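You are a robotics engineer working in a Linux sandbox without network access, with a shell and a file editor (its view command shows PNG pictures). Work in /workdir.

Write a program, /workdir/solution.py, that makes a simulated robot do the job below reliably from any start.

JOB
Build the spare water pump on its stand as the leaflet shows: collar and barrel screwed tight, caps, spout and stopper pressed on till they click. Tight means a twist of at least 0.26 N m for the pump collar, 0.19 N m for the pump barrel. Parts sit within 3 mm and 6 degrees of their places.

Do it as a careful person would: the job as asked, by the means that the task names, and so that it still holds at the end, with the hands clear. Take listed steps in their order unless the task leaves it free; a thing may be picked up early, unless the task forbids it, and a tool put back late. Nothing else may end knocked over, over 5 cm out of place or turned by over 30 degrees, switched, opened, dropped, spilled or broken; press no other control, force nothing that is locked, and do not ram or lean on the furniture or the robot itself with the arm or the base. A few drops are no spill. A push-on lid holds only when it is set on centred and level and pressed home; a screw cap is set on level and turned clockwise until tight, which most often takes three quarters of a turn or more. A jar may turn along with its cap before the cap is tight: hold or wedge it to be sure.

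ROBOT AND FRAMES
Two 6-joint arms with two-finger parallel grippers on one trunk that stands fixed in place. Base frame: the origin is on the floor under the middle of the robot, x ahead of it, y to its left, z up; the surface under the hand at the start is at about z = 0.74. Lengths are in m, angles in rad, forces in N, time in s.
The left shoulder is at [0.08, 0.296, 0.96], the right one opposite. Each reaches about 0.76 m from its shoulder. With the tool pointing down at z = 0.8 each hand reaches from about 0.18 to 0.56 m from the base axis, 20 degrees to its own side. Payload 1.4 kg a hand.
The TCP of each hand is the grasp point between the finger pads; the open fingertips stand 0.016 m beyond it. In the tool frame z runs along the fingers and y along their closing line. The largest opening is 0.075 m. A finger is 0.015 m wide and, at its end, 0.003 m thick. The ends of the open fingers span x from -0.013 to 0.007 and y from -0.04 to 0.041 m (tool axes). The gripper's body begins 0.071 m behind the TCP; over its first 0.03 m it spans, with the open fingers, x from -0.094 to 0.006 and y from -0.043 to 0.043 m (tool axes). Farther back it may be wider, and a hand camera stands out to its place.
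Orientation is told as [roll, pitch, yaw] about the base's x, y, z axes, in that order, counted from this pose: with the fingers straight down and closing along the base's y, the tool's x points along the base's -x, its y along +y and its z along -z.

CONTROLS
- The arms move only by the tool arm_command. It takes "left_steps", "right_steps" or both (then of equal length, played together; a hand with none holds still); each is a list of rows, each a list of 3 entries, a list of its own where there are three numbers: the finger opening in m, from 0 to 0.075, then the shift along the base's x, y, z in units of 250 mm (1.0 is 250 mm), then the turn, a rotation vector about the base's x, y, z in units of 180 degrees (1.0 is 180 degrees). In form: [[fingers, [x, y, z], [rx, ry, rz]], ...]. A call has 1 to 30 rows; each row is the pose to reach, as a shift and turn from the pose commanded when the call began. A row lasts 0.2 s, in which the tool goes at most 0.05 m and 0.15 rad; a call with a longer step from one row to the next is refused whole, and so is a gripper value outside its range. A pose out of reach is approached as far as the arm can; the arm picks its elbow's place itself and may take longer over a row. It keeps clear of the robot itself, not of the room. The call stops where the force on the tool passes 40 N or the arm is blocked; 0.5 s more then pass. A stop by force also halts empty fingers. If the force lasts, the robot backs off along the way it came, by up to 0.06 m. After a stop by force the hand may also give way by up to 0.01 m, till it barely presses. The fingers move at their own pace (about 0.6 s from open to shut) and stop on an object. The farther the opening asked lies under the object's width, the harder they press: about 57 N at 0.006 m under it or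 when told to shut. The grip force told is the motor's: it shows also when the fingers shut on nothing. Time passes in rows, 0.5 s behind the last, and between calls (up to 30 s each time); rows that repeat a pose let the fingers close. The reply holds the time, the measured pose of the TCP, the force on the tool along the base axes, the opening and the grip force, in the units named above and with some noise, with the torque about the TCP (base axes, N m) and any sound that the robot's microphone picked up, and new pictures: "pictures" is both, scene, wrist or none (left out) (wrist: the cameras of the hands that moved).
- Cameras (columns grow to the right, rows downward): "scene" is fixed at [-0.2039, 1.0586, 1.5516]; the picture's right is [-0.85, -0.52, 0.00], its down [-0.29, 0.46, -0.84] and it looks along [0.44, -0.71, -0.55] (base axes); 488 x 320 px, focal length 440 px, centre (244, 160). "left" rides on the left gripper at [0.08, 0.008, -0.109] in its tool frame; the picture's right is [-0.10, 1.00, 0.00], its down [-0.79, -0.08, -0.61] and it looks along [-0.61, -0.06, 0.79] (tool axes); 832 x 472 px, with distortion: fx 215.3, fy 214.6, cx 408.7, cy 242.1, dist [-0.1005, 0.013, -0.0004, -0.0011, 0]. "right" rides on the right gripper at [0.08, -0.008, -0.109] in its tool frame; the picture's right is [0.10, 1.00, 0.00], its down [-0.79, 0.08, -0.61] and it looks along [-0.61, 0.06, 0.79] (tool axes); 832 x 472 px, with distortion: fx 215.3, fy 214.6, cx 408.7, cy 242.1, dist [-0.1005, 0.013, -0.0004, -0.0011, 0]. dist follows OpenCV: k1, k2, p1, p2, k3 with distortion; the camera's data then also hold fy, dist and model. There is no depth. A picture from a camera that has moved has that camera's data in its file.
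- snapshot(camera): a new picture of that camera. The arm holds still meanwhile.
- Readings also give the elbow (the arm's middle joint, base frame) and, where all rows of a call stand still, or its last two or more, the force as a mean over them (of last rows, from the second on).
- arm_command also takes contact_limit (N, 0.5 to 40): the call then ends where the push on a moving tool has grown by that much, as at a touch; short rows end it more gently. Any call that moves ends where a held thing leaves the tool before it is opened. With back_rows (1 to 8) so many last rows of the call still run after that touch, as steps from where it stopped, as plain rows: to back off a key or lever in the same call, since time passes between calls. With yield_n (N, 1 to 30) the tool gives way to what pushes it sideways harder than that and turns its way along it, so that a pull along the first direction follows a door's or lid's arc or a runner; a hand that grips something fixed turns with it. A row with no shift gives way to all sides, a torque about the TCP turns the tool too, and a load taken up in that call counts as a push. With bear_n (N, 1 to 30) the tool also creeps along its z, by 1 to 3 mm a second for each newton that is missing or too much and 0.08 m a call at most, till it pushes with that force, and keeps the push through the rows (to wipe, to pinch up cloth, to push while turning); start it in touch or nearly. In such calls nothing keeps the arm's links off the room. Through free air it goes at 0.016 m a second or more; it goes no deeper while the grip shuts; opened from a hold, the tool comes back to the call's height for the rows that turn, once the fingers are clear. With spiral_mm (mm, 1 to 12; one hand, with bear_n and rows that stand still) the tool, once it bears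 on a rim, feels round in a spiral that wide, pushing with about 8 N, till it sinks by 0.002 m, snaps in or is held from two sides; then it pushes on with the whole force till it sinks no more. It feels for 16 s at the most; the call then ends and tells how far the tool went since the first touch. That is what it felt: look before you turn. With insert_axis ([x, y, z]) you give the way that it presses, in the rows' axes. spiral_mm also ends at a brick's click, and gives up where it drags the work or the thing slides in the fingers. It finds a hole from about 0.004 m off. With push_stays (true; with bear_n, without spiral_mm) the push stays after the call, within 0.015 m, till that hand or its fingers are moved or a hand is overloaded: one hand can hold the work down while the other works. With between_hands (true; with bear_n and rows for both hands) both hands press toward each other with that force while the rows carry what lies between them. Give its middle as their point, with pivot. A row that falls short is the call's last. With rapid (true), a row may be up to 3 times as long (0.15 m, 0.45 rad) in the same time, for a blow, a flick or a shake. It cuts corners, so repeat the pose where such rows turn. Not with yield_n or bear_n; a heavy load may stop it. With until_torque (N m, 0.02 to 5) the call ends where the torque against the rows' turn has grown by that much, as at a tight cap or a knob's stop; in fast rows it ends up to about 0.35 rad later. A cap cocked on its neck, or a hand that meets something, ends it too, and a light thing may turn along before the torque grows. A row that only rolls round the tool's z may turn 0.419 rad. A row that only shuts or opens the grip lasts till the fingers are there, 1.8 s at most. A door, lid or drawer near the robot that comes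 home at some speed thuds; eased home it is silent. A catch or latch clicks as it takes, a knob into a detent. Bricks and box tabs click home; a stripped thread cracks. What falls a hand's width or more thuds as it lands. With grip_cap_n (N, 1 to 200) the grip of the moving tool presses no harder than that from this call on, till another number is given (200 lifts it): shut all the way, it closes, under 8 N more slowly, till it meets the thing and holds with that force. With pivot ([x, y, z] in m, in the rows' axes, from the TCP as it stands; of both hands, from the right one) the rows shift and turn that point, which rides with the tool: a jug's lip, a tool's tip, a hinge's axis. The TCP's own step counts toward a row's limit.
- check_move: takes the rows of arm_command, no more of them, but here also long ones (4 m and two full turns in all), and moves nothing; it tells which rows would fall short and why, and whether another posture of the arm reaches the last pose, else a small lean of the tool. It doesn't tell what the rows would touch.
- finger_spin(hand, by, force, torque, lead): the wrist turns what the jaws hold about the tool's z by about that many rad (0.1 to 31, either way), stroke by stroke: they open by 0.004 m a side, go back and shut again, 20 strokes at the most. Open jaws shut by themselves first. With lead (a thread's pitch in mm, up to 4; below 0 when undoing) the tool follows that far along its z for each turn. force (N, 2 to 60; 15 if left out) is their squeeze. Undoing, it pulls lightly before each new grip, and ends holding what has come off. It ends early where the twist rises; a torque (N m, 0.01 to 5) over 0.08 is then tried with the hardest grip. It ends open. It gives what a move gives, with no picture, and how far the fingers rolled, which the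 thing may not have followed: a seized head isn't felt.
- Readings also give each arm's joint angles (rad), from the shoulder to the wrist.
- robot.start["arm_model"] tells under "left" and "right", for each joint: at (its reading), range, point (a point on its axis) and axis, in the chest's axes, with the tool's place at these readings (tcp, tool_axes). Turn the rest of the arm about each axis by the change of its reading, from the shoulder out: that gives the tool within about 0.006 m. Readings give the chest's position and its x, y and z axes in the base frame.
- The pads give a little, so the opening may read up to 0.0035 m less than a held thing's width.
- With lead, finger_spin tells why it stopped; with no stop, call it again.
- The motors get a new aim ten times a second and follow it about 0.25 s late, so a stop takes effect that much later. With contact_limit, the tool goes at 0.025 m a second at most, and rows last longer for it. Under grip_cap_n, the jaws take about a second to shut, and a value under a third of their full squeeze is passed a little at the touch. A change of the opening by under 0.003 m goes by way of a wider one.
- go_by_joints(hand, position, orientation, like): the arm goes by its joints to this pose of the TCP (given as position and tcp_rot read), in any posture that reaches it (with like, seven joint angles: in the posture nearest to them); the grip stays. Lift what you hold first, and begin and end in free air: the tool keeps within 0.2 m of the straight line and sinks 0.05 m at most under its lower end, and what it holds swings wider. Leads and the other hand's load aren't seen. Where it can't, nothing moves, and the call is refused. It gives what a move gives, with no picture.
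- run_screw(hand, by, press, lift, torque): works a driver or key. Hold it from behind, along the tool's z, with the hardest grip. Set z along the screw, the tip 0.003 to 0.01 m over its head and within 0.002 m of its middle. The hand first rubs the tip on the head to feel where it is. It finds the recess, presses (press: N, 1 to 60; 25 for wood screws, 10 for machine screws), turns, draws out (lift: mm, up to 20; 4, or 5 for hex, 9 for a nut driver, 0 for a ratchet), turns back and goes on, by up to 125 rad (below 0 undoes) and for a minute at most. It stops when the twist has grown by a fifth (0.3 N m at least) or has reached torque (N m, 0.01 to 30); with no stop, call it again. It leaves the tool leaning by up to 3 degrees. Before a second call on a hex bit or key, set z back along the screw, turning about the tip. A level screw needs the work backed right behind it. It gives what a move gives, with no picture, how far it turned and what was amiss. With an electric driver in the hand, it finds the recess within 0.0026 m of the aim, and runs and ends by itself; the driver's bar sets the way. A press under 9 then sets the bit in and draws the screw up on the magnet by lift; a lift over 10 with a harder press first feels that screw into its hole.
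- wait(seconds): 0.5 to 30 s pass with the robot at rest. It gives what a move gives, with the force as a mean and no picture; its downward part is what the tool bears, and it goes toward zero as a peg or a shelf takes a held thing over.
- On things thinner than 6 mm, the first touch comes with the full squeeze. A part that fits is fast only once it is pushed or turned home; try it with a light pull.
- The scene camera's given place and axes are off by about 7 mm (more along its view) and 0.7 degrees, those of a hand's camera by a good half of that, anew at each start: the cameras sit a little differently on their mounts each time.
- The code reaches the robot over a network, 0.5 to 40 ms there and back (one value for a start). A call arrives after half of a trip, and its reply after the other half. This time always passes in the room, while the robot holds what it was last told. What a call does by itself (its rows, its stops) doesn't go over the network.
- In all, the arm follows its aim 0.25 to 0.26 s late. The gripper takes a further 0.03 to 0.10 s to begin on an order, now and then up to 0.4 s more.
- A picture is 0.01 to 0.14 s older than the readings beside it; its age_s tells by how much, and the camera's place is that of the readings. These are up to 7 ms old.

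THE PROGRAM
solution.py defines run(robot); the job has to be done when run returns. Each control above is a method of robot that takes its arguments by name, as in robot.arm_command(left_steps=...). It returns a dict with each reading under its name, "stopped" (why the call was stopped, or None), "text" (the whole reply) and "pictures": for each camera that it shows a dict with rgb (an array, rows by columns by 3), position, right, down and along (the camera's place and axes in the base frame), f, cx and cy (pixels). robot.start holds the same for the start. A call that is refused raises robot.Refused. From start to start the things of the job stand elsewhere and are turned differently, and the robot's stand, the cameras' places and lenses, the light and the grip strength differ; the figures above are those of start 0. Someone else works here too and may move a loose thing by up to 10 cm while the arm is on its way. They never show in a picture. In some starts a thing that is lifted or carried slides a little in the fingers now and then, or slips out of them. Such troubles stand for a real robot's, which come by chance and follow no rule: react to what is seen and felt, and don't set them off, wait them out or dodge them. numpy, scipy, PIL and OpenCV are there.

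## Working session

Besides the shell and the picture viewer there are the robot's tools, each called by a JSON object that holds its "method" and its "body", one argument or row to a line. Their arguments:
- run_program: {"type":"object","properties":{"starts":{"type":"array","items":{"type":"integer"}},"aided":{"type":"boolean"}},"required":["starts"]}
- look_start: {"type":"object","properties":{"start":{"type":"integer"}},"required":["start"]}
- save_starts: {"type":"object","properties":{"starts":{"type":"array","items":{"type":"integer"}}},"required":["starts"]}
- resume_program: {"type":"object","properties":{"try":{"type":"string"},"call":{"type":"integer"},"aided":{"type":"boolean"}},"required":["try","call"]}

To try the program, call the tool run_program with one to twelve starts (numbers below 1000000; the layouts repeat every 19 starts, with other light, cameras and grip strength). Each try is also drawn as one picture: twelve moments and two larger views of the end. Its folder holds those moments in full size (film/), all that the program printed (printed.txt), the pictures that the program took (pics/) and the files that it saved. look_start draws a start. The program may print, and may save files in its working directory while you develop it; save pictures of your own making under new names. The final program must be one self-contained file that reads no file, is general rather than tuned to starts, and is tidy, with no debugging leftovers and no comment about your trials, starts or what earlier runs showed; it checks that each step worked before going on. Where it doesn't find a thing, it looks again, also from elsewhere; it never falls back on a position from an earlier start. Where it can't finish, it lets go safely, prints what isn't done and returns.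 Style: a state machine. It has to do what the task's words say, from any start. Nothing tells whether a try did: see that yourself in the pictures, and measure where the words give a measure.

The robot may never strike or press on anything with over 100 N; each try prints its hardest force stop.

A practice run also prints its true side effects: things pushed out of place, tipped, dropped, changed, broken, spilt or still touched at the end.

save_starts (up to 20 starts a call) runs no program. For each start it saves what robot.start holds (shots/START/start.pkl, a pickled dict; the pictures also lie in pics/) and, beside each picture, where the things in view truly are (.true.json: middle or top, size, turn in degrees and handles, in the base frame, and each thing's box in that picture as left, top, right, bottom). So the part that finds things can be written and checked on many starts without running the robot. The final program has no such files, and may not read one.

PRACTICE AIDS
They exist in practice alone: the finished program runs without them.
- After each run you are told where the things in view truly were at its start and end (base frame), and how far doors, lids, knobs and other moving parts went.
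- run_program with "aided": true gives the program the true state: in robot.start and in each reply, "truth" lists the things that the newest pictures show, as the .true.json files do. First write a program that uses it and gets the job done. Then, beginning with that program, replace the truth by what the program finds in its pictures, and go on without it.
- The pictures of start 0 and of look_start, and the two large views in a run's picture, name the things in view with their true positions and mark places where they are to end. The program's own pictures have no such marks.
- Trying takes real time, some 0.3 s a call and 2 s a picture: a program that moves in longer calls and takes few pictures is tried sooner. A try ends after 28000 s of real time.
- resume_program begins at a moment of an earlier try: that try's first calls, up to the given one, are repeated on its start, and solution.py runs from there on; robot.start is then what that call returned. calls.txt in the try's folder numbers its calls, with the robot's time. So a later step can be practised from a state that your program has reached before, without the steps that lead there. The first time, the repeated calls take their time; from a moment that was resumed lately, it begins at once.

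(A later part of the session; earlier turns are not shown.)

{"method": "run_program", "body": {
  "starts": [120,121,122,123,124,125,126,127,128,129,130,131]
}}

```text
start 120: the program ran to its end; ended at 629 s after 249 calls; force stops 0; side effects: pump pipe on the floor; picture: runs/039_start120/film.png
truly, at the start (base frame, m): pump stand middle [0.424, 0.084, 0.794], turned -162.0 degrees; neck seal middle [0.254, 0.483, 0.754], turned -113.0 degrees; dip tube middle [0.199, 0.345, 0.791], turned 72.0 degrees; valve pin middle [0.25, 0.1, 0.758], turned 18.0 degrees; coil spring middle [0.555, 0.356, 0.757], turned 159.0 degrees; pump bellows middle [0.425, -0.081, 0.769], turned 111.0 degrees; pump plunger middle [0.245, 0.011, 0.769], turned -104.0 degrees; pump collar middle [0.414, 0.521, 0.764], turned -72.0 degrees; valve cap middle [0.391, 0.433, 0.76], turned -16.0 degrees; pump barrel middle [0.208, -0.191, 0.774], turned -24.0 degrees; push cap middle [0.266, 0.167, 0.758], turned 40.0 degrees; pump spout middle [0.304, -0.14, 0.784], turned -90.0 degrees; vent stopper middle [0.474, -0.212, 0.761], turned -144.0 degrees; pump board middle [0.338, 0.1, 0.759], turned -90.0 degrees; pump leaflet middle [0.641, 0.083, 0.873], turned -93.0 degrees; white lead middle [0.444, -0.49, 0.743]
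truly, at the end (base frame, m): pump stand middle [0.424, 0.084, 0.794], turned -162.0 degrees; valve pin middle [0.25, 0.1, 0.758], turned 18.0 degrees; coil spring middle [0.555, 0.356, 0.757], turned 159.0 degrees; pump bellows middle [0.425, -0.081, 0.769], turned 111.0 degrees; pump plunger middle [0.245, 0.011, 0.769], turned -104.0 degrees; valve cap middle [0.391, 0.433, 0.76], turned -16.0 degrees; pump barrel middle [0.208, -0.191, 0.774], turned -24.0 degrees; push cap middle [0.266, 0.167, 0.758], turned 40.0 degrees; pump spout middle [0.304, -0.14, 0.784], turned -90.0 degrees; vent stopper middle [0.474, -0.212, 0.761], turned -144.0 degrees; white lead middle [0.444, -0.49, 0.743]; white plug middle [0.535, -0.454, 0.747], turned -90.0 degrees; white plug middle [0.535, -0.526, 0.747], turned -90.0 degrees; red plug middle [0.54, -0.644, 0.747], turned -90.0 degrees; loudspeaker middle [0.663, -0.45, 0.816], turned -90.0 degrees; pump board middle [0.338, 0.1, 0.759], turned -90.0 degrees
The seal is in place.
The collar was not at its place; found it again.
Setback: the collar has moved.
Setback: something is in the way of the left hand.
The collar is in place.
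Setback: the fingers didn't close on the tube.
Setback: the tube wasn't found.
Setback: the tube wasn't found.
Setback: the tube wasn't found.
Setback: the tube wasn't found.
Setback: the tube wasn't found.
Not done: tube, pin, valve cap, spring, bellows, plunger, barrel, push cap, spout, stopper.

start 121: the program ran to its end; ended at 1232 s after 484 calls; force stops 0; side effects: none; picture: runs/039_start121/film.png
truly, at the start (base frame, m): pump stand middle [0.385, 0.152, 0.794], turned -90.0 degrees; neck seal middle [0.282, 0.549, 0.754], turned 151.0 degrees; dip tube middle [0.48, 0.4, 0.791], turned 83.0 degrees; valve pin middle [0.468, 0.091, 0.758], turned -9.0 degrees; coil spring middle [0.341, 0.259, 0.766], turned 108.0 degrees; pump bellows middle [0.221, 0.202, 0.769], turned -170.0 degrees; pump plunger middle [0.393, -0.084, 0.769], turned -169.0 degrees; pump collar middle [0.438, 0.548, 0.766], turned 80.0 degrees; valve cap middle [0.26, 0.475, 0.76], turned -153.0 degrees; pump barrel middle [0.385, -0.193, 0.774], turned 38.0 degrees; push cap middle [0.353, 0.348, 0.758], turned 110.0 degrees; pump spout middle [0.302, -0.089, 0.784], turned -90.0 degrees; vent stopper middle [0.341, -0.268, 0.752], turned 156.0 degrees; white lead middle [0.444, -0.44, 0.743]; white plug middle [0.535, -0.404, 0.747], turned -90.0 degrees; pump board middle [0.335, 0.151, 0.759], turned -90.0 degrees
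truly, at the end (base frame, m): pump stand middle [0.384, 0.151, 0.794], turned -90.0 degrees; pump plunger middle [0.384, 0.152, 0.899], turned -150.0 degrees; pump collar middle [0.385, 0.153, 0.843], turned 157.0 degrees; pump barrel middle [0.384, 0.151, 0.871], turned 76.0 degrees; push cap middle [0.384, 0.152, 0.918], turned 28.0 degrees; pump spout middle [0.413, 0.219, 0.879], turned 157.0 degrees; vent stopper middle [0.369, 0.116, 0.863], turned 175.0 degrees; white lead middle [0.444, -0.44, 0.743]; white plug middle [0.535, -0.476, 0.747], turned -90.0 degrees; white plug middle [0.535, -0.404, 0.747], turned -90.0 degrees; red plug middle [0.54, -0.594, 0.747], turned -90.0 degrees; pump board middle [0.335, 0.151, 0.759], turned -90.0 degrees; loudspeaker middle [0.663, -0.4, 0.816], turned -90.0 degrees
The seal is in place.
The collar is in place.
The tube is in place.
The pin is in place.
The valve cap is in place.
The spring is in place.
The bellows is in place.
The plunger is in place.
The barrel is in place.
The push cap is in place.
The spout is in place.
The stopper is in place.
The pump is built.

start 122: the program ran to its end; ended at 1484 s after 604 calls; force stops 0; side effects: none; picture: runs/039_start122/film.png
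truly, at the start (base frame, m): pump stand middle [0.486, 0.157, 0.794], turned 73.0 degrees; neck seal middle [0.36, 0.165, 0.754], turned 107.0 degrees; dip tube middle [0.323, 0.539, 0.791], turned -150.0 degrees; coil spring middle [0.553, 0.38, 0.766], turned -70.0 degrees; pump bellows middle [0.301, 0.058, 0.769], turned -3.0 degrees; pump plunger middle [0.468, -0.172, 0.769], turned 174.0 degrees; pump collar middle [0.334, 0.261, 0.766], turned 159.0 degrees; valve cap middle [0.498, 0.386, 0.76], turned 173.0 degrees; pump barrel middle [0.335, -0.123, 0.774], turned -106.0 degrees; push cap middle [0.438, 0.351, 0.758], turned 107.0 degrees; pump spout middle [0.404, -0.04, 0.784], turned -90.0 degrees; vent stopper middle [0.358, 0.037, 0.761], turned 12.0 degrees; pump board middle [0.438, 0.2, 0.759], turned -90.0 degrees; white lead middle [0.544, -0.39, 0.743]
truly, at the end (base frame, m): pump stand middle [0.481, 0.161, 0.794], turned 76.0 degrees; pump collar middle [0.48, 0.159, 0.843], turned -23.0 degrees; pump barrel middle [0.481, 0.161, 0.871], turned -70.0 degrees; push cap middle [0.481, 0.161, 0.918], turned 85.0 degrees; pump spout middle [0.451, 0.092, 0.879], turned -23.0 degrees; white lead middle [0.544, -0.39, 0.743]; pump board middle [0.438, 0.2, 0.759], turned -90.0 degrees; white plug middle [0.635, -0.426, 0.747], turned -90.0 degrees; white plug middle [0.635, -0.354, 0.747], turned -90.0 degrees; red plug middle [0.64, -0.544, 0.747], turned -90.0 degrees
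The seal was not at its place; found it again.
Setback: the seal has moved.
The seal was not at its place; found it again.
Setback: the seal has moved.
The seal is in place.
The bellows was not at its place.
The collar is in place.
The tube is in place.
The pin is in place.
The valve cap is in place.
The spring is in place.
The bellows is in place.
The plunger is in place.
The barrel is in place.
The push cap is in place.
The spout is in place.
The stopper is in place.
The pump is built.

start 123: the program ran to its end; ended at 1486 s after 600 calls; force stops 0; side effects: none; picture: runs/039_start123/film.png
truly, at the start (base frame, m): pump stand middle [0.488, 0.2, 0.794], turned -90.0 degrees; neck seal middle [0.509, 0.585, 0.754], turned 75.0 degrees; dip tube middle [0.592, 0.503, 0.791], turned 90.0 degrees; valve pin middle [0.57, 0.288, 0.758], turned -54.0 degrees; coil spring middle [0.362, 0.265, 0.766], turned 141.0 degrees; pump bellows middle [0.42, -0.19, 0.769], turned 55.0 degrees; pump plunger middle [0.657, -0.142, 0.76], turned -160.0 degrees; pump collar middle [0.367, 0.578, 0.766], turned -44.0 degrees; valve cap middle [0.523, 0.31, 0.76], turned -17.0 degrees; pump barrel middle [0.485, -0.096, 0.774], turned -16.0 degrees; push cap middle [0.365, 0.085, 0.758], turned -125.0 degrees; pump spout middle [0.404, -0.04, 0.784], turned -90.0 degrees; vent stopper middle [0.481, -0.001, 0.761], turned 112.0 degrees; pump board middle [0.438, 0.2, 0.759], turned -90.0 degrees; white lead middle [0.544, -0.39, 0.743]
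truly, at the end (base frame, m): pump stand middle [0.382, 0.079, 0.794], turned -94.0 degrees; pump collar middle [0.38, 0.078, 0.843], turned -55.0 degrees; pump barrel middle [0.382, 0.079, 0.871], turned 6.0 degrees; push cap middle [0.382, 0.079, 0.918], turned -135.0 degrees; pump spout middle [0.321, 0.036, 0.879], turned -55.0 degrees; vent stopper middle [0.413, 0.101, 0.863], turned -91.0 degrees; white lead middle [0.544, -0.39, 0.743]; pump board middle [0.438, 0.2, 0.759], turned -90.0 degrees; white plug middle [0.635, -0.426, 0.747], turned -90.0 degrees; white plug middle [0.635, -0.354, 0.747], turned -90.0 degrees
The seal is in place.
The collar is in place.
The tube was not at its place; found it again.
Setback: the tube has moved.
Setback: the fingers didn't close on the tube.
The tube is in place.
The pin is in place.
The valve cap is in place.
The spring is in place.
The bellows is in place.
The plunger is in place.
The barrel is in place.
The push cap is in place.
The spout is in place.
The stopper is in place.
The pump is built.

start 124: the program ran to its end; ended at 1584 s after 590 calls; force stops 0; side effects: none; picture: runs/039_start124/film.png
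truly, at the start (base frame, m): pump stand middle [0.353, 0.015, 0.794], turned -102.0 degrees; neck seal middle [0.224, 0.355, 0.754], turned 175.0 degrees; dip tube middle [0.228, 0.421, 0.791], turned 0.0 degrees; valve pin middle [0.392, 0.468, 0.758], turned 151.0 degrees; coil spring middle [0.347, 0.575, 0.762], turned 38.0 degrees; pump bellows middle [0.449, -0.107, 0.769], turned -95.0 degrees; pump plunger middle [0.271, -0.244, 0.769], turned -161.0 degrees; pump collar middle [0.307, 0.293, 0.766], turned -154.0 degrees; valve cap middle [0.255, 0.181, 0.76], turned 153.0 degrees; pump barrel middle [0.495, -0.225, 0.774], turned 171.0 degrees; push cap middle [0.236, -0.012, 0.758], turned -94.0 degrees; pump spout middle [0.304, -0.09, 0.784], turned -90.0 degrees; vent stopper middle [0.216, 0.05, 0.761], turned 13.0 degrees; pump board middle [0.338, 0.15, 0.759], turned -90.0 degrees; pump leaflet middle [0.649, 0.25, 0.873], turned -85.0 degrees; white lead middle [0.444, -0.44, 0.743]
truly, at the end (base frame, m): pump stand middle [0.353, 0.015, 0.794], turned -102.0 degrees; pump plunger middle [0.353, 0.015, 0.899], turned 167.0 degrees; pump collar middle [0.351, 0.016, 0.843], turned -140.0 degrees; pump barrel middle [0.353, 0.015, 0.871], turned -148.0 degrees; push cap middle [0.353, 0.015, 0.918], turned -8.0 degrees; pump spout middle [0.305, 0.073, 0.879], turned -141.0 degrees; vent stopper middle [0.377, -0.014, 0.863], turned 130.0 degrees; white lead middle [0.444, -0.44, 0.743]; white plug middle [0.535, -0.476, 0.747], turned -90.0 degrees; white plug middle [0.535, -0.404, 0.747], turned -90.0 degrees; red plug middle [0.54, -0.594, 0.747], turned -90.0 degrees; pump board middle [0.338, 0.15, 0.759], turned -90.0 degrees
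The seal is in place.
The collar is in place.
The spring was not at its place; found it again.
The spring was not at its place.
The tube is in place.
The pin was not at its place; found it again.
Setback: the pin has moved.
The pin is in place.
The valve cap is in place.
The spring is in place.
The bellows is in place.
The plunger is in place.
The barrel is in place.
The stand has shifted.
The push cap is in place.
The spout is in place.
The stopper is in place.
The pump is built.

start 125: the program ran to its end; ended at 1321 s after 520 calls; force stops 0; side effects: none; picture: runs/039_start125/film.png
truly, at the start (base frame, m): pump stand middle [0.348, 0.082, 0.794], turned 51.0 degrees; neck seal middle [0.211, 0.04, 0.754], turned 176.0 degrees; dip tube middle [0.452, 0.418, 0.791], turned -70.0 degrees; valve pin middle [0.472, 0.171, 0.758], turned 110.0 degrees; coil spring middle [0.222, 0.148, 0.766], turned 38.0 degrees; pump bellows middle [0.396, -0.268, 0.769], turned -144.0 degrees; pump plunger middle [0.411, -0.061, 0.769], turned -108.0 degrees; pump collar middle [0.233, 0.385, 0.766], turned -61.0 degrees; valve cap middle [0.489, 0.044, 0.76], turned -5.0 degrees; pump barrel middle [0.252, -0.109, 0.774], turned 134.0 degrees; push cap middle [0.532, -0.323, 0.749], turned -122.0 degrees; pump spout middle [0.304, -0.19, 0.784], turned -90.0 degrees; vent stopper middle [0.46, -0.241, 0.761], turned -163.0 degrees; pump board middle [0.338, 0.05, 0.759], turned -90.0 degrees; pump leaflet middle [0.636, -0.031, 0.873], turned -94.0 degrees
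truly, at the end (base frame, m): pump stand middle [0.348, 0.082, 0.794], turned 51.0 degrees; pump plunger middle [0.349, 0.083, 0.899], turned -102.0 degrees; pump collar middle [0.348, 0.08, 0.843], turned -2.0 degrees; pump barrel middle [0.348, 0.082, 0.871], turned -169.0 degrees; push cap middle [0.349, 0.083, 0.918], turned -80.0 degrees; pump spout middle [0.346, 0.007, 0.879], turned -1.0 degrees; vent stopper middle [0.35, 0.12, 0.863], turned 172.0 degrees; white lead middle [0.444, -0.54, 0.743]; white plug middle [0.535, -0.504, 0.747], turned -90.0 degrees; white plug middle [0.535, -0.576, 0.747], turned -90.0 degrees
The seal is in place.
The collar is in place.
The tube is in place.
The pin is in place.
The valve cap is in place.
The spring is in place.
The bellows is in place.
The plunger is in place.
The barrel is in place.
The push cap is in place.
The spout is in place.
The stopper is in place.
The pump is built.

start 126: the program ran to its end; ended at 409 s after 142 calls; force stops 0; side effects: none; picture: runs/039_start126/film.png
truly, at the start (base frame, m): pump stand middle [0.526, -0.077, 0.794], turned -1.0 degrees; neck seal middle [0.461, 0.302, 0.754], turned 84.0 degrees; dip tube middle [0.565, 0.399, 0.791], turned 28.0 degrees; valve pin middle [0.459, 0.388, 0.758], turned -138.0 degrees; coil spring middle [0.352, 0.221, 0.766], turned 164.0 degrees; pump bellows middle [0.358, -0.005, 0.769], turned -167.0 degrees; pump plunger middle [0.414, -0.186, 0.769], turned -81.0 degrees; pump collar middle [0.383, 0.402, 0.766], turned -103.0 degrees; valve cap middle [0.321, 0.116, 0.76], turned 93.0 degrees; pump barrel middle [0.522, -0.287, 0.774], turned -26.0 degrees; push cap middle [0.492, -0.419, 0.755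], turned 147.0 degrees; pump spout middle [0.403, -0.24, 0.784], turned -90.0 degrees; vent stopper middle [0.311, -0.178, 0.761], turned -138.0 degrees; pump board middle [0.438, 0.0, 0.759], turned -90.0 degrees
truly, at the end (base frame, m): pump stand middle [0.47, 0.001, 0.794], turned -7.0 degrees; neck seal middle [0.471, 0.001, 0.836], turned -63.0 degrees; dip tube middle [0.565, 0.399, 0.791], turned 28.0 degrees; valve pin middle [0.459, 0.388, 0.758], turned -138.0 degrees; coil spring middle [0.352, 0.221, 0.766], turned 164.0 degrees; pump bellows middle [0.34, -0.073, 0.769], turned -169.0 degrees; pump plunger middle [0.414, -0.186, 0.769], turned -81.0 degrees; pump collar middle [0.47, 0.0, 0.849], turned -9.0 degrees; valve cap middle [0.321, 0.116, 0.76], turned 93.0 degrees; pump barrel middle [0.522, -0.287, 0.774], turned -26.0 degrees; push cap middle [0.492, -0.419, 0.755], turned 147.0 degrees; pump spout middle [0.403, -0.24, 0.784], turned -90.0 degrees; vent stopper middle [0.311, -0.178, 0.761], turned -138.0 degrees; white lead middle [0.544, -0.59, 0.743]; white plug middle [0.635, -0.554, 0.747], turned -90.0 degrees
The bellows was not at its place; found it again.
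Setback: the bellows has moved.
Setback: the seal doesn't go in.
Setback: the seal doesn't go in.
The seal is in place.
Setback: no arm can turn the collar.
Setback: no arm can turn the collar.
Setback: no arm can turn the collar.
Setback: no arm can turn the collar.
Setback: no arm can turn the collar.
Setback: no arm can turn the collar.
Setback: no arm can turn the collar.
Setback: no arm can turn the collar.
Setback: no arm can turn the collar.
Not done: collar, tube, pin, valve cap, spring, bellows, plunger, barrel, push cap, spout, stopper.

start 127: the program ran to its end; ended at 1515 s after 576 calls; force stops 0; side effects: none; picture: runs/039_start127/film.png
truly, at the start (base frame, m): pump stand middle [0.433, 0.08, 0.794], turned 77.0 degrees; neck seal middle [0.289, 0.064, 0.754], turned 8.0 degrees; dip tube middle [0.353, 0.36, 0.791], turned 119.0 degrees; valve pin middle [0.397, 0.478, 0.749], turned 64.0 degrees; coil spring middle [0.244, 0.184, 0.766], turned 29.0 degrees; pump bellows middle [0.247, -0.102, 0.769], turned -91.0 degrees; pump plunger middle [0.465, -0.15, 0.769], turned -95.0 degrees; pump collar middle [0.485, 0.434, 0.766], turned 20.0 degrees; valve cap middle [0.263, 0.283, 0.76], turned -84.0 degrees; pump barrel middle [0.209, -0.196, 0.774], turned -122.0 degrees; push cap middle [0.556, -0.202, 0.749], turned -59.0 degrees; pump spout middle [0.304, -0.19, 0.784], turned -90.0 degrees; vent stopper middle [0.33, -0.349, 0.761], turned 36.0 degrees; pump board middle [0.338, 0.05, 0.759], turned -90.0 degrees; pump leaflet middle [0.64, 0.088, 0.873], turned -87.0 degrees
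truly, at the end (base frame, m): pump stand middle [0.433, 0.08, 0.794], turned 76.0 degrees; pump plunger middle [0.433, 0.08, 0.899], turned -92.0 degrees; pump collar middle [0.432, 0.079, 0.843], turned -37.0 degrees; pump barrel middle [0.433, 0.08, 0.871], turned -9.0 degrees; push cap middle [0.433, 0.08, 0.918], turned -51.0 degrees; pump spout middle [0.388, 0.021, 0.879], turned -37.0 degrees; white lead middle [0.444, -0.54, 0.743]; white plug middle [0.535, -0.504, 0.747], turned -90.0 degrees; white plug middle [0.535, -0.576, 0.747], turned -90.0 degrees; red plug middle [0.54, -0.694, 0.747], turned -90.0 degrees; loudspeaker middle [0.663, -0.5, 0.816], turned -90.0 degrees
The seal is in place.
The stand has shifted.
Setback: the collar doesn't go in.
The collar is in place.
The tube is in place.
The pin is in place.
The valve cap is in place.
The spring is in place.
The bellows is in place.
The plunger is in place.
The barrel is in place.
The push cap is in place.
The spout is in place.
The stopper is in place.
The pump is built.

start 128: the program ran to its end; ended at 355 s after 159 calls; force stops 0; side effects: none; picture: runs/039_start128/film.png
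truly, at the start (base frame, m): pump stand middle [0.555, -0.014, 0.794], turned -165.0 degrees; neck seal middle [0.353, 0.087, 0.754], turned -133.0 degrees; dip tube middle [0.436, 0.404, 0.791], turned -63.0 degrees; valve pin middle [0.549, 0.146, 0.758], turned -180.0 degrees; coil spring middle [0.632, 0.276, 0.766], turned -142.0 degrees; pump bellows middle [0.505, -0.404, 0.769], turned -171.0 degrees; pump plunger middle [0.355, -0.277, 0.769], turned 101.0 degrees; pump collar middle [0.571, 0.423, 0.763], turned -129.0 degrees; valve cap middle [0.583, 0.21, 0.76], turned -120.0 degrees; pump barrel middle [0.4, -0.16, 0.774], turned 179.0 degrees; push cap middle [0.616, -0.164, 0.758], turned 128.0 degrees; pump spout middle [0.453, -0.242, 0.784], turned -89.0 degrees; vent stopper middle [0.39, -0.017, 0.761], turned -71.0 degrees; pump board middle [0.483, -0.002, 0.759], turned -89.0 degrees
truly, at the end (base frame, m): pump stand middle [0.423, -0.114, 0.794], turned -162.0 degrees; neck seal middle [0.423, -0.114, 0.836], turned 125.0 degrees; dip tube middle [0.436, 0.404, 0.791], turned -63.0 degrees; valve pin middle [0.549, 0.146, 0.758], turned -180.0 degrees; coil spring middle [0.632, 0.276, 0.766], turned -142.0 degrees; pump bellows middle [0.505, -0.404, 0.769], turned -171.0 degrees; pump plunger middle [0.355, -0.277, 0.769], turned 101.0 degrees; pump collar middle [0.571, 0.423, 0.763], turned -129.0 degrees; valve cap middle [0.583, 0.21, 0.76], turned -120.0 degrees; pump barrel middle [0.437, 0.073, 0.774], turned -150.0 degrees; push cap middle [0.616, -0.164, 0.758], turned 128.0 degrees; pump spout middle [0.453, -0.242, 0.784], turned -89.0 degrees; vent stopper middle [0.39, -0.017, 0.761], turned -71.0 degrees; white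 lead middle [0.594, -0.59, 0.743]
The seal is in place.
Setback: no way was found to move the collar.
Setback: the collar wasn't found.
Setback: the collar wasn't found.
Setback: the collar wasn't found.
Setback: the collar wasn't found.
Setback: the collar wasn't found.
Not done: collar, tube, pin, valve cap, spring, bellows, plunger, barrel, push cap, spout, stopper.

start 129: the program ran to its end; ended at 1534 s after 608 calls; force stops 0; side effects: none; picture: runs/039_start129/film.png
truly, at the start (base frame, m): pump stand middle [0.504, 0.119, 0.794], turned -174.0 degrees; neck seal middle [0.574, 0.365, 0.754], turned -175.0 degrees; dip tube middle [0.377, 0.538, 0.791], turned -106.0 degrees; valve pin middle [0.333, -0.012, 0.758], turned 158.0 degrees; coil spring middle [0.407, 0.342, 0.766], turned -52.0 degrees; pump bellows middle [0.366, 0.131, 0.769], turned 43.0 degrees; pump plunger middle [0.378, -0.151, 0.769], turned 99.0 degrees; pump collar middle [0.676, 0.497, 0.757], turned -59.0 degrees; valve cap middle [0.347, 0.456, 0.76], turned -8.0 degrees; pump barrel middle [0.476, -0.208, 0.774], turned 61.0 degrees; push cap middle [0.513, 0.237, 0.758], turned 146.0 degrees; pump spout middle [0.404, -0.09, 0.784], turned -90.0 degrees; vent stopper middle [0.319, -0.179, 0.761], turned 146.0 degrees; white lead middle [0.544, -0.44, 0.743]; white plug middle [0.635, -0.404, 0.747], turned -90.0 degrees; pump board middle [0.438, 0.15, 0.759], turned -90.0 degrees
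truly, at the end (base frame, m): pump stand middle [0.429, 0.09, 0.794], turned -165.0 degrees; pump plunger middle [0.428, 0.09, 0.899], turned 133.0 degrees; pump collar middle [0.429, 0.091, 0.843], turned -176.0 degrees; pump barrel middle [0.429, 0.09, 0.871], turned 96.0 degrees; push cap middle [0.428, 0.09, 0.918], turned 120.0 degrees; pump spout middle [0.424, 0.164, 0.879], turned -176.0 degrees; vent stopper middle [0.431, 0.052, 0.863], turned 178.0 degrees; white lead middle [0.544, -0.44, 0.743]; white plug middle [0.635, -0.476, 0.747], turned -90.0 degrees; white plug middle [0.635, -0.404, 0.747], turned -90.0 degrees; pump board middle [0.438, 0.15, 0.759], turned -90.0 degrees
The seal is in place.
Setback: the collar doesn't go in.
Setback: something is in the way of the left hand.
Setback: the collar stands otherwise than it seemed.
The collar is in place.
The tube is in place.
The pin is in place.
The valve cap is in place.
The spring was not at its place; found it again.
Setback: the spring has moved.
The spring was not at its place; found it again.
Setback: the spring has moved.
The spring is in place.
The bellows is in place.
The plunger is in place.
The barrel is in place.
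The push cap is in place.
The spout is in place.
The stopper is in place.
The pump is built.

start 130: the program ran to its end; ended at 1238 s after 504 calls; force stops 0; side effects: none; picture: runs/039_start130/film.png
truly, at the start (base frame, m): pump stand middle [0.369, -0.027, 0.794], turned 38.0 degrees; neck seal middle [0.318, 0.221, 0.754], turned -134.0 degrees; dip tube middle [0.339, 0.294, 0.791], turned -90.0 degrees; valve pin middle [0.531, 0.062, 0.758], turned -173.0 degrees; coil spring middle [0.403, 0.318, 0.766], turned -17.0 degrees; pump bellows middle [0.503, 0.194, 0.769], turned 80.0 degrees; pump plunger middle [0.549, -0.113, 0.769], turned -114.0 degrees; pump collar middle [0.531, 0.34, 0.766], turned 7.0 degrees; valve cap middle [0.328, 0.352, 0.76], turned 137.0 degrees; pump barrel middle [0.514, -0.352, 0.771], turned -95.0 degrees; push cap middle [0.367, 0.129, 0.758], turned 143.0 degrees; pump spout middle [0.405, -0.171, 0.784], turned -89.0 degrees; vent stopper middle [0.362, -0.334, 0.761], turned 126.0 degrees; pump board middle [0.435, 0.069, 0.759], turned -89.0 degrees; white lead middle [0.544, -0.54, 0.743]
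truly, at the end (base frame, m): pump stand middle [0.368, -0.028, 0.794], turned 37.0 degrees; pump plunger middle [0.368, -0.028, 0.899], turned -90.0 degrees; pump collar middle [0.367, -0.027, 0.843], turned -122.0 degrees; pump barrel middle [0.368, -0.028, 0.871], turned -22.0 degrees; push cap middle [0.368, -0.028, 0.918], turned 126.0 degrees; pump spout middle [0.305, 0.011, 0.879], turned -121.0 degrees; vent stopper middle [0.401, -0.048, 0.863], turned 92.0 degrees; white lead middle [0.544, -0.54, 0.743]; white plug middle [0.635, -0.504, 0.747], turned -90.0 degrees; white plug middle [0.635, -0.576, 0.747], turned -90.0 degrees
The seal is in place.
The collar is in place.
The tube is in place.
The pin is in place.
The valve cap is in place.
The spring is in place.
The bellows is in place.
The plunger is in place.
The barrel is in place.
The push cap is in place.
The spout is in place.
The stopper is in place.
The pump is built.

start 131: the program ran to its end; ended at 1308 s after 527 calls; force stops 0; side effects: none; picture: runs/039_start131/film.png
truly, at the start (base frame, m): pump stand middle [0.481, 0.004, 0.794], turned -102.0 degrees; neck seal middle [0.434, 0.439, 0.754], turned -152.0 degrees; dip tube middle [0.391, 0.175, 0.791], turned 117.0 degrees; valve pin middle [0.301, 0.383, 0.758], turned 106.0 degrees; coil spring middle [0.301, 0.09, 0.766], turned 50.0 degrees; pump bellows middle [0.278, -0.047, 0.769], turned 119.0 degrees; pump plunger middle [0.46, -0.351, 0.769], turned -106.0 degrees; pump collar middle [0.504, 0.276, 0.766], turned -24.0 degrees; valve cap middle [0.411, 0.372, 0.76], turned -62.0 degrees; pump barrel middle [0.545, -0.354, 0.77], turned 65.0 degrees; push cap middle [0.255, -0.215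, 0.758], turned 8.0 degrees; pump spout middle [0.35, -0.19, 0.784], turned -91.0 degrees; vent stopper middle [0.26, -0.171, 0.761], turned 96.0 degrees; pump board middle [0.388, 0.05, 0.759], turned -91.0 degrees; white lead middle [0.494, -0.54, 0.743]
truly, at the end (base frame, m): pump stand middle [0.38, -0.066, 0.794], turned -103.0 degrees; pump plunger middle [0.38, -0.065, 0.899], turned -66.0 degrees; pump collar middle [0.379, -0.064, 0.843], turned -157.0 degrees; pump barrel middle [0.38, -0.066, 0.871], turned 120.0 degrees; push cap middle [0.38, -0.065, 0.918], turned -57.0 degrees; pump spout middle [0.351, 0.003, 0.879], turned -157.0 degrees; vent stopper middle [0.395, -0.101, 0.863], turned 104.0 degrees; white lead middle [0.494, -0.54, 0.743]; white plug middle [0.585, -0.504, 0.747], turned -90.0 degrees; white plug middle [0.585, -0.576, 0.747], turned -90.0 degrees
The seal is in place.
The collar is in place.
The tube is in place.
The pin is in place.
The valve cap is in place.
The spring is in place.
The bellows is in place.
The plunger is in place.
The barrel is in place.
The push cap is in place.
The spout is in place.
The stopper has slid in the fingers.
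The stopper is in place.
The pump is built.
```

```bash
cd /workdir; cat src/70_job.py
```

```text
# ---------------------------------------------------------------- the job

class Job:
    """The state machine. Each state is a method that returns the next state, or None at the end.

    survey, search   find the parts, at first and whenever one is missing
    plan             choose the next step of the leaflet
    arrange, slide   bring the stand within reach
    pick, unblock    take a part, or make room to take it
    deliver          lead on to set_down, to take it anew, or to fit, to put it on the pump
    screw            turn the collar or the barrel until it is tight
    check            see that the step has worked, then back to plan
    recover          follows a setback in any state
    finish, give_up  clear the hands and tell the outcome"""

    # Arm, place, yaw and pitch of the views that together cover the bench.
    SURVEY = ((1, (0.32, -0.28, 0.95), 0, 0), (1, (0.40, -0.28, 0.96), 0, -0.5), (0, (0.38, 0.10, 0.97), -0.3, -0.5),
              (0, (0.40, 0.40, 0.96), 0.1, -0.5), (0, (0.32, 0.42, 0.95), 0, 0), (1, (0.38, -0.02, 0.97), 0.3, -0.5))
    TIGHT = 0.3    # the twist in N m that ends a stroke; the stroke that confirms it needs half as much again
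    PATIENCE = 18    # attempts at one step

    def __init__(self, robot):
        self.cell = Cell(robot)
        self.planner, self.todo = Planner(self.cell), list(self.cell.parts.values())
        self.attempts, self.strokes, self.cleared = Counter(), Counter(), set()
        self.errand = self.leg = self.turner = self.lookout = None
        self.slid = self.resisted = self.blocked = False
        self.searches = self.misfits = 0

    def run(self):
        """Go from state to state. Whatever goes wrong, a refused call included, is met as a setback."""
        state = self.survey
        while state:
            try:
                state = state()
            except Exception as trouble:
                print(f"Setback: {trouble}.")
                state = self.recover if self.patient() else self.give_up

    def patient(self):
        """Count an attempt at the present step; tells whether another is allowed."""
        self.attempts[len(self.todo)] += 1
        return self.attempts[len(self.todo)] <= self.PATIENCE

    # ---- states

    def survey(self):
        """Find the board, look over the whole bench, and find the parts."""
        cell, start = self.cell, self.cell.robot.start
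        cell.board.put(None, board_guess([arm.view(start) for arm in cell.arms], cell.own()), doubt(40, 1, 0.05, 5))
        cell.take_stock([(arm, cell.readings, start) for arm in cell.arms] + self.tour(0))
        return self.plan

    def search(self):
        """Look over the bench again, each time from other places, and closely where the next part was last."""
        cell, self.searches = self.cell, self.searches + 1
        self.park(*cell.arms)
        shots = self.tour(self.searches)
        if not self.holder():
            for arm in cell.arms:
                self.park(cell.other(arm))
                self.watch(arm, self.todo[0].place(), [], arm.camera.place())
                shots.append(self.shot(arm))
        cell.take_stock(shots)
        for part in cell.stand, self.todo[0]:
            if not part.known:
                self.attempts[len(self.todo)] += 3
                raise Setback(f"the {part.name} wasn't found")
        return self.plan

    def plan(self):
        """Decide what comes next. A part that has come unclicked is to be done again."""
        cell = self.cell
        if self.holder():
            return self.deliver if cell.stand.known else self.search
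        self.todo = [part for part in cell.parts.values()
                     if part in self.todo or STEPS[part.name].joint == "pressed" and part not in cell.clicked]
        if not self.todo:
            return self.finish
        part = self.todo[0]
        all_known = all(each.known for each in cell.parts.values())
        if not (part.known and cell.stand.known and (all_known or self.searches)):
            return self.search
        if not self.patient():
            return self.give_up
        self.park(*cell.arms)
        if part is cell.stand:
            return self.arrange
        if part.parent is cell.stand and STEPS[part.name].joint == "screwed" and self.seated(part, 0.009):
            return self.screw
        if part.name == "tube":    # from here on the pump grows tall
            for later in self.planner.hemmed(self.todo):
                self.errand = functools.partial(self.planner.aside, later)
                if later not in self.cleared and self.errand().cost < np.inf:
                    self.cleared.add(later)
                    return self.pick
        prices = self.planner.spin_prices() if part.name == "collar" else None
        self.errand = functools.partial(self.planner.route, part, prices)
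        return self.pick

    def arrange(self):
        """Leave the stand where it is if the arms can work on it; otherwise clear a lane and slide it nearer."""
        planner = self.planner
        berths = [] if self.slid or planner.workable() else planner.berths()[:30]
        for place, blockers in berths:
            self.leg = planner.shove(place)
            if self.leg.cost < np.inf and not blockers:
                return self.slide
            if self.leg.cost < np.inf:
                self.errand = functools.partial(planner.aside, blockers[0], planner.lane(place))
                if self.errand().cost < np.inf:
                    return self.pick
        self.todo.pop(0)
        return self.plan

    def slide(self):
        """Take most of the stand's weight, and slide it over the board."""
        arm, end = self.leg.start.arm, self.leg.end
        self.take(self.leg.start)
        arm.move(0.016 * UP)
        arm.go(arm.line(arm.aim, lifted(arm.aim_for(end.tool()), 0.016), 0.006))
        arm.straight(lifted(arm.pose(), end.tool()[2, 3] - arm.pose()[2, 3]))
        self.slid = True
        self.let_go(end, self.cell.board, doubt(3, 0.3, 0.1, 3))
        self.cell.see(arm, [self.cell.stand])
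        return self.plan

    def pick(self):
        """Take and lift the part of the present errand, and see how it sits in the fingers."""
        start = self.errand().start
        if start is None:
            return self.unblock
        self.take(start)
        self.misfits = 0
        start.arm.move(start.site.way)
        self.cell.inspect(start.arm)
        return self.deliver

    def unblock(self):
        """No arm can take the part: look for it anew and ask for less room; if that is no help, move a neighbour."""
        part, self.blocked, self.cell.cramped = self.todo[0], not self.blocked, True
        distances = {other: np.linalg.norm(other.place() - part.place()) for other in self.cell.loose()
                     if other not in (part, self.cell.stand) and other.name != "spout"}
        for other in sorted(distances, key=distances.get):
            self.errand = functools.partial(self.planner.aside, other)
            if not self.blocked and distances[other] < 0.12 and self.errand().cost < np.inf:
                return self.pick
        self.cell.lose(part)
        part.misses.append(part.local[:3, 3])
        raise Setback(f"no way was found to move the {part.name}")

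    def deliver(self):
        """Choose the way on for the part as it really sits in the fingers. One that won't go in is taken anew."""
        part = self.holder().held
        ways = [self.errand, functools.partial(self.planner.aside, part)]
        if self.misfits > 2 and part.name != "spout":
            ways.reverse()
        for way in ways:
            self.leg = way()
            if self.leg.cost < np.inf:
                return self.fit if self.leg.end.site.seat else self.set_down
        raise Setback(f"there is no place for the {part.name}")

    def set_down(self):
        """Put the held part on the board and see that it stays there."""
        end = self.leg.end
        arm, part = end.arm, end.site.part
        self.park(self.cell.other(arm))
        self.travel(arm, end.gate())
        self.cell.inspect(arm)
        arm.settle(lifted(end.tool(), 0.006))
        arm.glide(lifted(end.tool(), -0.004))
        self.let_go(end, self.cell.board, doubt(1.5, 0.3, 0.1, 3))
        self.cell.see(arm, [part])
        return self.plan

    def fit(self):
        """Line the part up over its seat with both cameras, lower it, and press it if it's one that clicks."""
        cell, end = self.cell, self.leg.end
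        arm, part, step = end.arm, end.site.part, STEPS[end.site.part.name]
        mouth, self.misfits = step.mouth - step.seat - step.early, self.misfits + 1
        if part.name in SOCKETS:
            cell.belief.loosen(cell.parts[step.host], doubt(0.3, 0.2, 0.2, 1.5))
        if self.misfits > 1:
            cell.belief.loosen(cell.stand, doubt(1.5, 0, 0, 1.5))
        self.park(cell.other(arm))
        self.travel(arm, end.gate())
        cell.inspect(arm, self.hosts(part), 0.6 if self.misfits == 1 else 2)
        work = [carry(lifted(end.tool(), height), hand_skin(round(end.opening, 2))) for height in (0, 0.04)]
        self.watch(cell.other(arm), carry(end.target(), mouth * UP), work,
                   arm.camera.place() if self.misfits % 2 else self.lookout)
        self.line_up(end, mouth + 0.003)
        if not (self.lower(end) and (step.joint != "pressed" or self.press(end))):
            raise Setback(f"the {part.name} doesn't go in")
        self.let_go(end, cell.stand, doubt(1.5, 2.5, 1.5, 2), step.early if step.joint == "laid" else 0)
        self.turner, self.resisted = None, False
        return self.check

    def screw(self):
        """One clockwise stroke. The part is tight when it resists, and after a fresh grip resists harder at once."""
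        cell, part = self.cell, self.todo[0]
        self.strokes[part] += 1
        if self.strokes[part] > 40:
            return self.give_up
        _, stance, sweep = self.planner.stroke(part)
        arm = stance.arm
        if arm is self.turner:
            back = heading((stance.tool() @ inverse(arm.pose()))[:, 0])
            arm.move(self.planner.rise(part))
            arm.go(self.circle(arm, lifted(stance.tool(), self.planner.rise(part)[2]),
                               np.linspace(-((back + 0.8) % (2 * np.pi) - 0.8), 0, 26)))
            cell.find_spin(arm, part)
        else:
            self.come_over(stance, cell.find_spin)
        self.turner = None
        self.close_on(stance)
        before, pace = arm.pose(), 3 * DEG if self.resisted else 6 * DEG
        aims = self.circle(arm, lifted(before, -0.01), -np.arange(pace, min(sweep, 29.5 * pace), pace))
        aims[0][:3, :3] = turn(-pace * UP) @ arm.aim[:3, :3]
        stop = arm.call(aims, until_torque=round(self.TIGHT * (1.5 if self.resisted else 1), 2))
        turned = (1 - heading((arm.pose() @ inverse(before))[:, 0])) % (2 * np.pi) - 1
        part.local = lifted(part.local, -LEAD * turned / (2 * np.pi)) @ pose(turn(-turned * UP))
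        cell.belief.loosen(part, doubt(0.3, 0.7, 0.3, 3))
        if stop:
            cell.belief.loosen(cell.stand, doubt(1.5, 0, 0, 1.5))
        arm.relax()
        arm.release(stance.opening)
        resisted, self.resisted, self.turner = self.resisted, "torque" in (stop or ""), arm
        if stop and not self.resisted:
            raise Setback(f"the {arm.side} arm was stopped: {stop}")
        if resisted and self.resisted and turned < 20 * DEG:
            arm.move(0.035 * UP)
            self.turner = None
            return functools.partial(self.check, tight=True)
        return self.screw

    def check(self, tight=False):
        """See that the part sits where it belongs; if not, it is planned for again."""
        cell, part = self.cell, self.todo[0]
        step, shown = STEPS[part.name], []
        for arm in cell.arms:
            if np.linalg.norm(arm.camera.place() - part.place()) < 0.42:
                shown.append(cell.see(arm, self.hosts(part) + [part]).get(part))
        scores = [score for score in shown if score is not None]
        if scores and max(scores) < part.least:
            cell.lose(part)
            raise Setback(f"the {part.name} isn't on the pump")
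        if step.joint == "screwed" and not tight:
            return self.plan
        if not self.seated(part, 0.003 if tight else max(step.slack, 0.003)):
            raise Setback(f"the {part.name} doesn't sit right")
        seat = inverse(cell.stand.pose()) @ cell.seat(part)
        part.put(cell.stand, pose(turn(heading(part.local[:, 0]) * UP), (seat + part.local)[:3, 3] / 2),
                 doubt(0.3, 0.4, 0.3, 1))
        print(f"The {part.name} is in place.")
        cell.cramped = False
        self.todo.pop(0)
        return self.plan

    def recover(self):
        """Stop pressing and back away upward."""
        self.turner = None
        for arm in self.cell.arms:
            if arm.held is self.cell.stand:
                self.cell.lose(arm.held)
            rise = 0.035 if arm.free is None else arm.free - arm.read[2, 3]
            if rise > 0.008 or not (arm.held or arm.opening):
                arm.relax()
                if not arm.held:
                    arm.release(arm.gap + 0.014)
                arm.move(max(rise, 0) * UP)
        return self.plan

    def give_up(self):
        """Put down what is held, clear the hands, and tell what is left to do."""
        parks = [functools.partial(self.park, arm) for arm in self.cell.arms]
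        for step in 2 * [self.put_away] + 2 * parks:
            try:
                step()
            except Exception as trouble:
                print(f"Setback: {trouble}.")
        print("Not done: " + (", ".join(part.name for part in self.todo) or "clearing the hands") + ".")

    def finish(self):
        """Clear the hands."""
        self.park(*self.cell.arms)
        print("The pump is built.")

    # ---- moves that the states share

    def holder(self):
        return next((arm for arm in self.cell.arms if arm.held), None)

    def hosts(self, part):
        """The parts by which the seat is found in a picture."""
        return list(dict.fromkeys([self.cell.stand, self.cell.parts[STEPS[part.name].host]]))

    def seated(self, part, over):
        """Whether a part has clicked on the right way round, or else is centred, level and under `over` too high."""
        offset = inverse(self.cell.seat(part)) @ part.pose()
        if STEPS[part.name].joint == "pressed":
            return part in self.cell.clicked and (part.round or abs(heading(offset[:, 0])) < 4.5 * DEG)
        return np.hypot(*offset[:2, 3]) < 3 * MM and -3 * MM < offset[2, 3] < over and tilt(offset) < 5.5 * DEG

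    def travel(self, arm, goal):
        """Move an arm through free air."""
        transit = Transit(self.cell, arm)
        path = transit.path(goal)
        if not path:
            raise Setback(f"the {arm.side} arm has no clear way")
        transit.go(path)

    def park(self, *arms):
        """Send arms home; one that is shut in by the other goes second."""
        goals = {arm: arm.error.correct(arm.kinematics.forward(arm.home))[0] for arm in arms
                 if np.abs(arm.joints() - arm.home).max() > 0.15}
        for arm in sorted(goals, key=lambda arm: len(goals) > 1 and not Transit(self.cell, arm).path(goals[arm], (1,))):
            self.travel(arm, goals[arm])

    def tour(self, round_):
        """Pictures of the whole bench; later rounds are taken from a little aside."""
        shots, aside = [], min(round_, 1) * 0.035 * (turn(2.4 * round_ * UP)[:, 0] * [0.5, 1.5, 0] + 0.6 * UP)
        for index, place, yaw, pitch in self.SURVEY:
            arm = self.cell.arms[index]
            arm.opening = arm.opening if arm.held else Arm.OPEN
            transit = Transit(self.cell, arm)
            transit.go(transit.path(pose(hand_axes(yaw, pitch), place + aside), (1,)) or [])
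            shots.append(self.shot(arm))
        return shots

    def shot(self, arm):
        """A picture, kept with its arm and the readings."""
        return arm, self.cell.readings, self.cell.robot.snapshot(camera=arm.side)

    def come_over(self, stance, look):
        """Bring the hand over a part and see exactly where it is."""
        arm, part = stance.arm, stance.site.part
        self.park(self.cell.other(arm))
        arm.opening, expected = stance.opening, part.local
        self.travel(arm, stance.gate())
        for _ in range(2):
            before = inverse(arm.pose()) @ stance.tool()
            look(arm, part)
            moved = inverse(expected) @ part.local
            if np.linalg.norm(moved[:3, 3]) > 0.012 or moved.trace() < 3.97:
                raise Setback(f"the {part.name} stands otherwise than it seemed")
            change = np.linalg.norm((inverse(arm.pose()) @ stance.tool() - before)[:3, 3])
            arm.settle(stance.gate())
            if change < 0.003:
                break

    def close_on(self, stance):
        """Lower the open hand around a part, shut it, and check the opening against the part's width."""
        arm, part, width = stance.arm, stance.site.part, stance.hold.width
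        arm.settle(stance.tool(), 4, doubt(1.15, 1.7))
        arm.grip(0, grip_cap_n=30 if STEPS[part.name].joint == "laid" else 50)
        if arm.gap < 0.3 * width and part.parent is self.cell.board:
            self.cell.lose(part)
        if not -4.5 * MM < arm.gap - width < 2 * MM:
            raise Setback(f"the fingers didn't close on the {part.name}")

    def take(self, stance):
        """Go to a part and grip it."""
        self.come_over(stance, self.cell.examine)
        self.planner.spurned[stance.arm, id(stance.hold)] += 1
        self.close_on(stance)
        stance.arm.hold(stance.site.part, carry(stance.spin @ stance.hold.tool, PAD * UP), stance.hold.width)

    def let_go(self, stance, parent, sigma, drop=0):
        """Leave the held part at the stance's site and draw back. A clicked one is pushed on until it's free."""
        arm, part = stance.arm, stance.arm.held
        if part not in self.cell.clicked:
            arm.relax()
        now, target = (inverse(parent.pose()) @ T for T in (part.pose(), stance.target()))
        axes = turn(heading(now[:3, :3] @ target[0, :3]) * UP) @ target[:3, :3]
        part.put(parent, pose(axes, (*now[:2, 3], target[2, 3] - drop)), sigma)
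        arm.held = None
        arm.release(stance.opening)
        arm.move(min(stance.site.way[2], 0.045) * UP)

    def put_away(self):
        """Set down what is held at any free place."""
        if self.holder():
            self.leg = self.planner.aside(self.holder().held)
            if self.leg.end:
                self.set_down()

    def watch(self, arm, point, avoid, partner):
        """Send an arm to look at a point, clear of some point clouds and from another side than `partner`."""
        lookouts = self.planner.lookouts(arm, point, avoid, partner)
        arm.opening = Arm.NARROW
        transit = Transit(self.cell, arm)
        transit.go(next(filter(None, (transit.path(goal, (1,)) for goal in lookouts[:9])), []))
        self.lookout = arm.camera.place()

    def line_up(self, stance, height):
        """Bring the held part to rest over its seat, until new pictures show no offset."""
        cell, arm, part = self.cell, stance.arm, stance.arm.held
        for attempt in range(4):
            for eye in (cell.other(arm), arm)[:1 + bool(attempt)]:
                cell.see(eye, self.hosts(part) + [part])
            offset = (inverse(stance.target()) @ part.pose())[:3, 3] - height * UP
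            if np.hypot(*offset[:2]) > 0.25 * MM or abs(offset[2]) > 2 * MM:
                arm.settle(lifted(stance.tool(), height), 3 if attempt else 2)
            if attempt and np.hypot(*offset[:2]) < 1.2 * MM:
                return

    def lower(self, stance):
        """Let the part down in short stages; where it stands on an edge, rock it about. Tells if it got down."""
        arm, part, step, rocked = stance.arm, stance.arm.held, STEPS[stance.arm.held.name], 0

        def height():
            return (inverse(stance.target()) @ part.pose())[2, 3]

        while height() > (3.5 if step.joint == "pressed" else 1.2) * MM and part not in self.cell.clicked:
            before = height()
            if rocked:
                arm.rock(lifted(stance.tool(), before - 0.005), rocked * 1.3 * MM)
            else:
                arm.glide(lifted(stance.tool(), max(before - 0.009, -0.004)))
            rocked = 0 if height() < before - 1.5 * MM else rocked + 1
            if rocked > (1 if height() < step.slack else 4):
                return height() < step.slack
        return True

    def press(self, stance):
        """Push harder and harder until the part clicks."""
        arm = stance.arm
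        force = arm.force[2]
        for depth in np.arange(0.008, 0.05, 0.005):
            if arm.held in self.cell.clicked or arm.force[2] - force > 28:
                break
            arm.glide(lifted(stance.tool(), -depth), 0.4, 5)
        return arm.held in self.cell.clicked

    def circle(self, arm, tool, angles):
        """Aims that turn a pose of the tool about the pump's axis."""
        stand = self.cell.stand.pose()
        return [arm.aim_for(about(stand[:3, 3], angle * stand[:3, 2]) @ tool) for angle in angles]


def run(robot):
    Job(robot).run()
```

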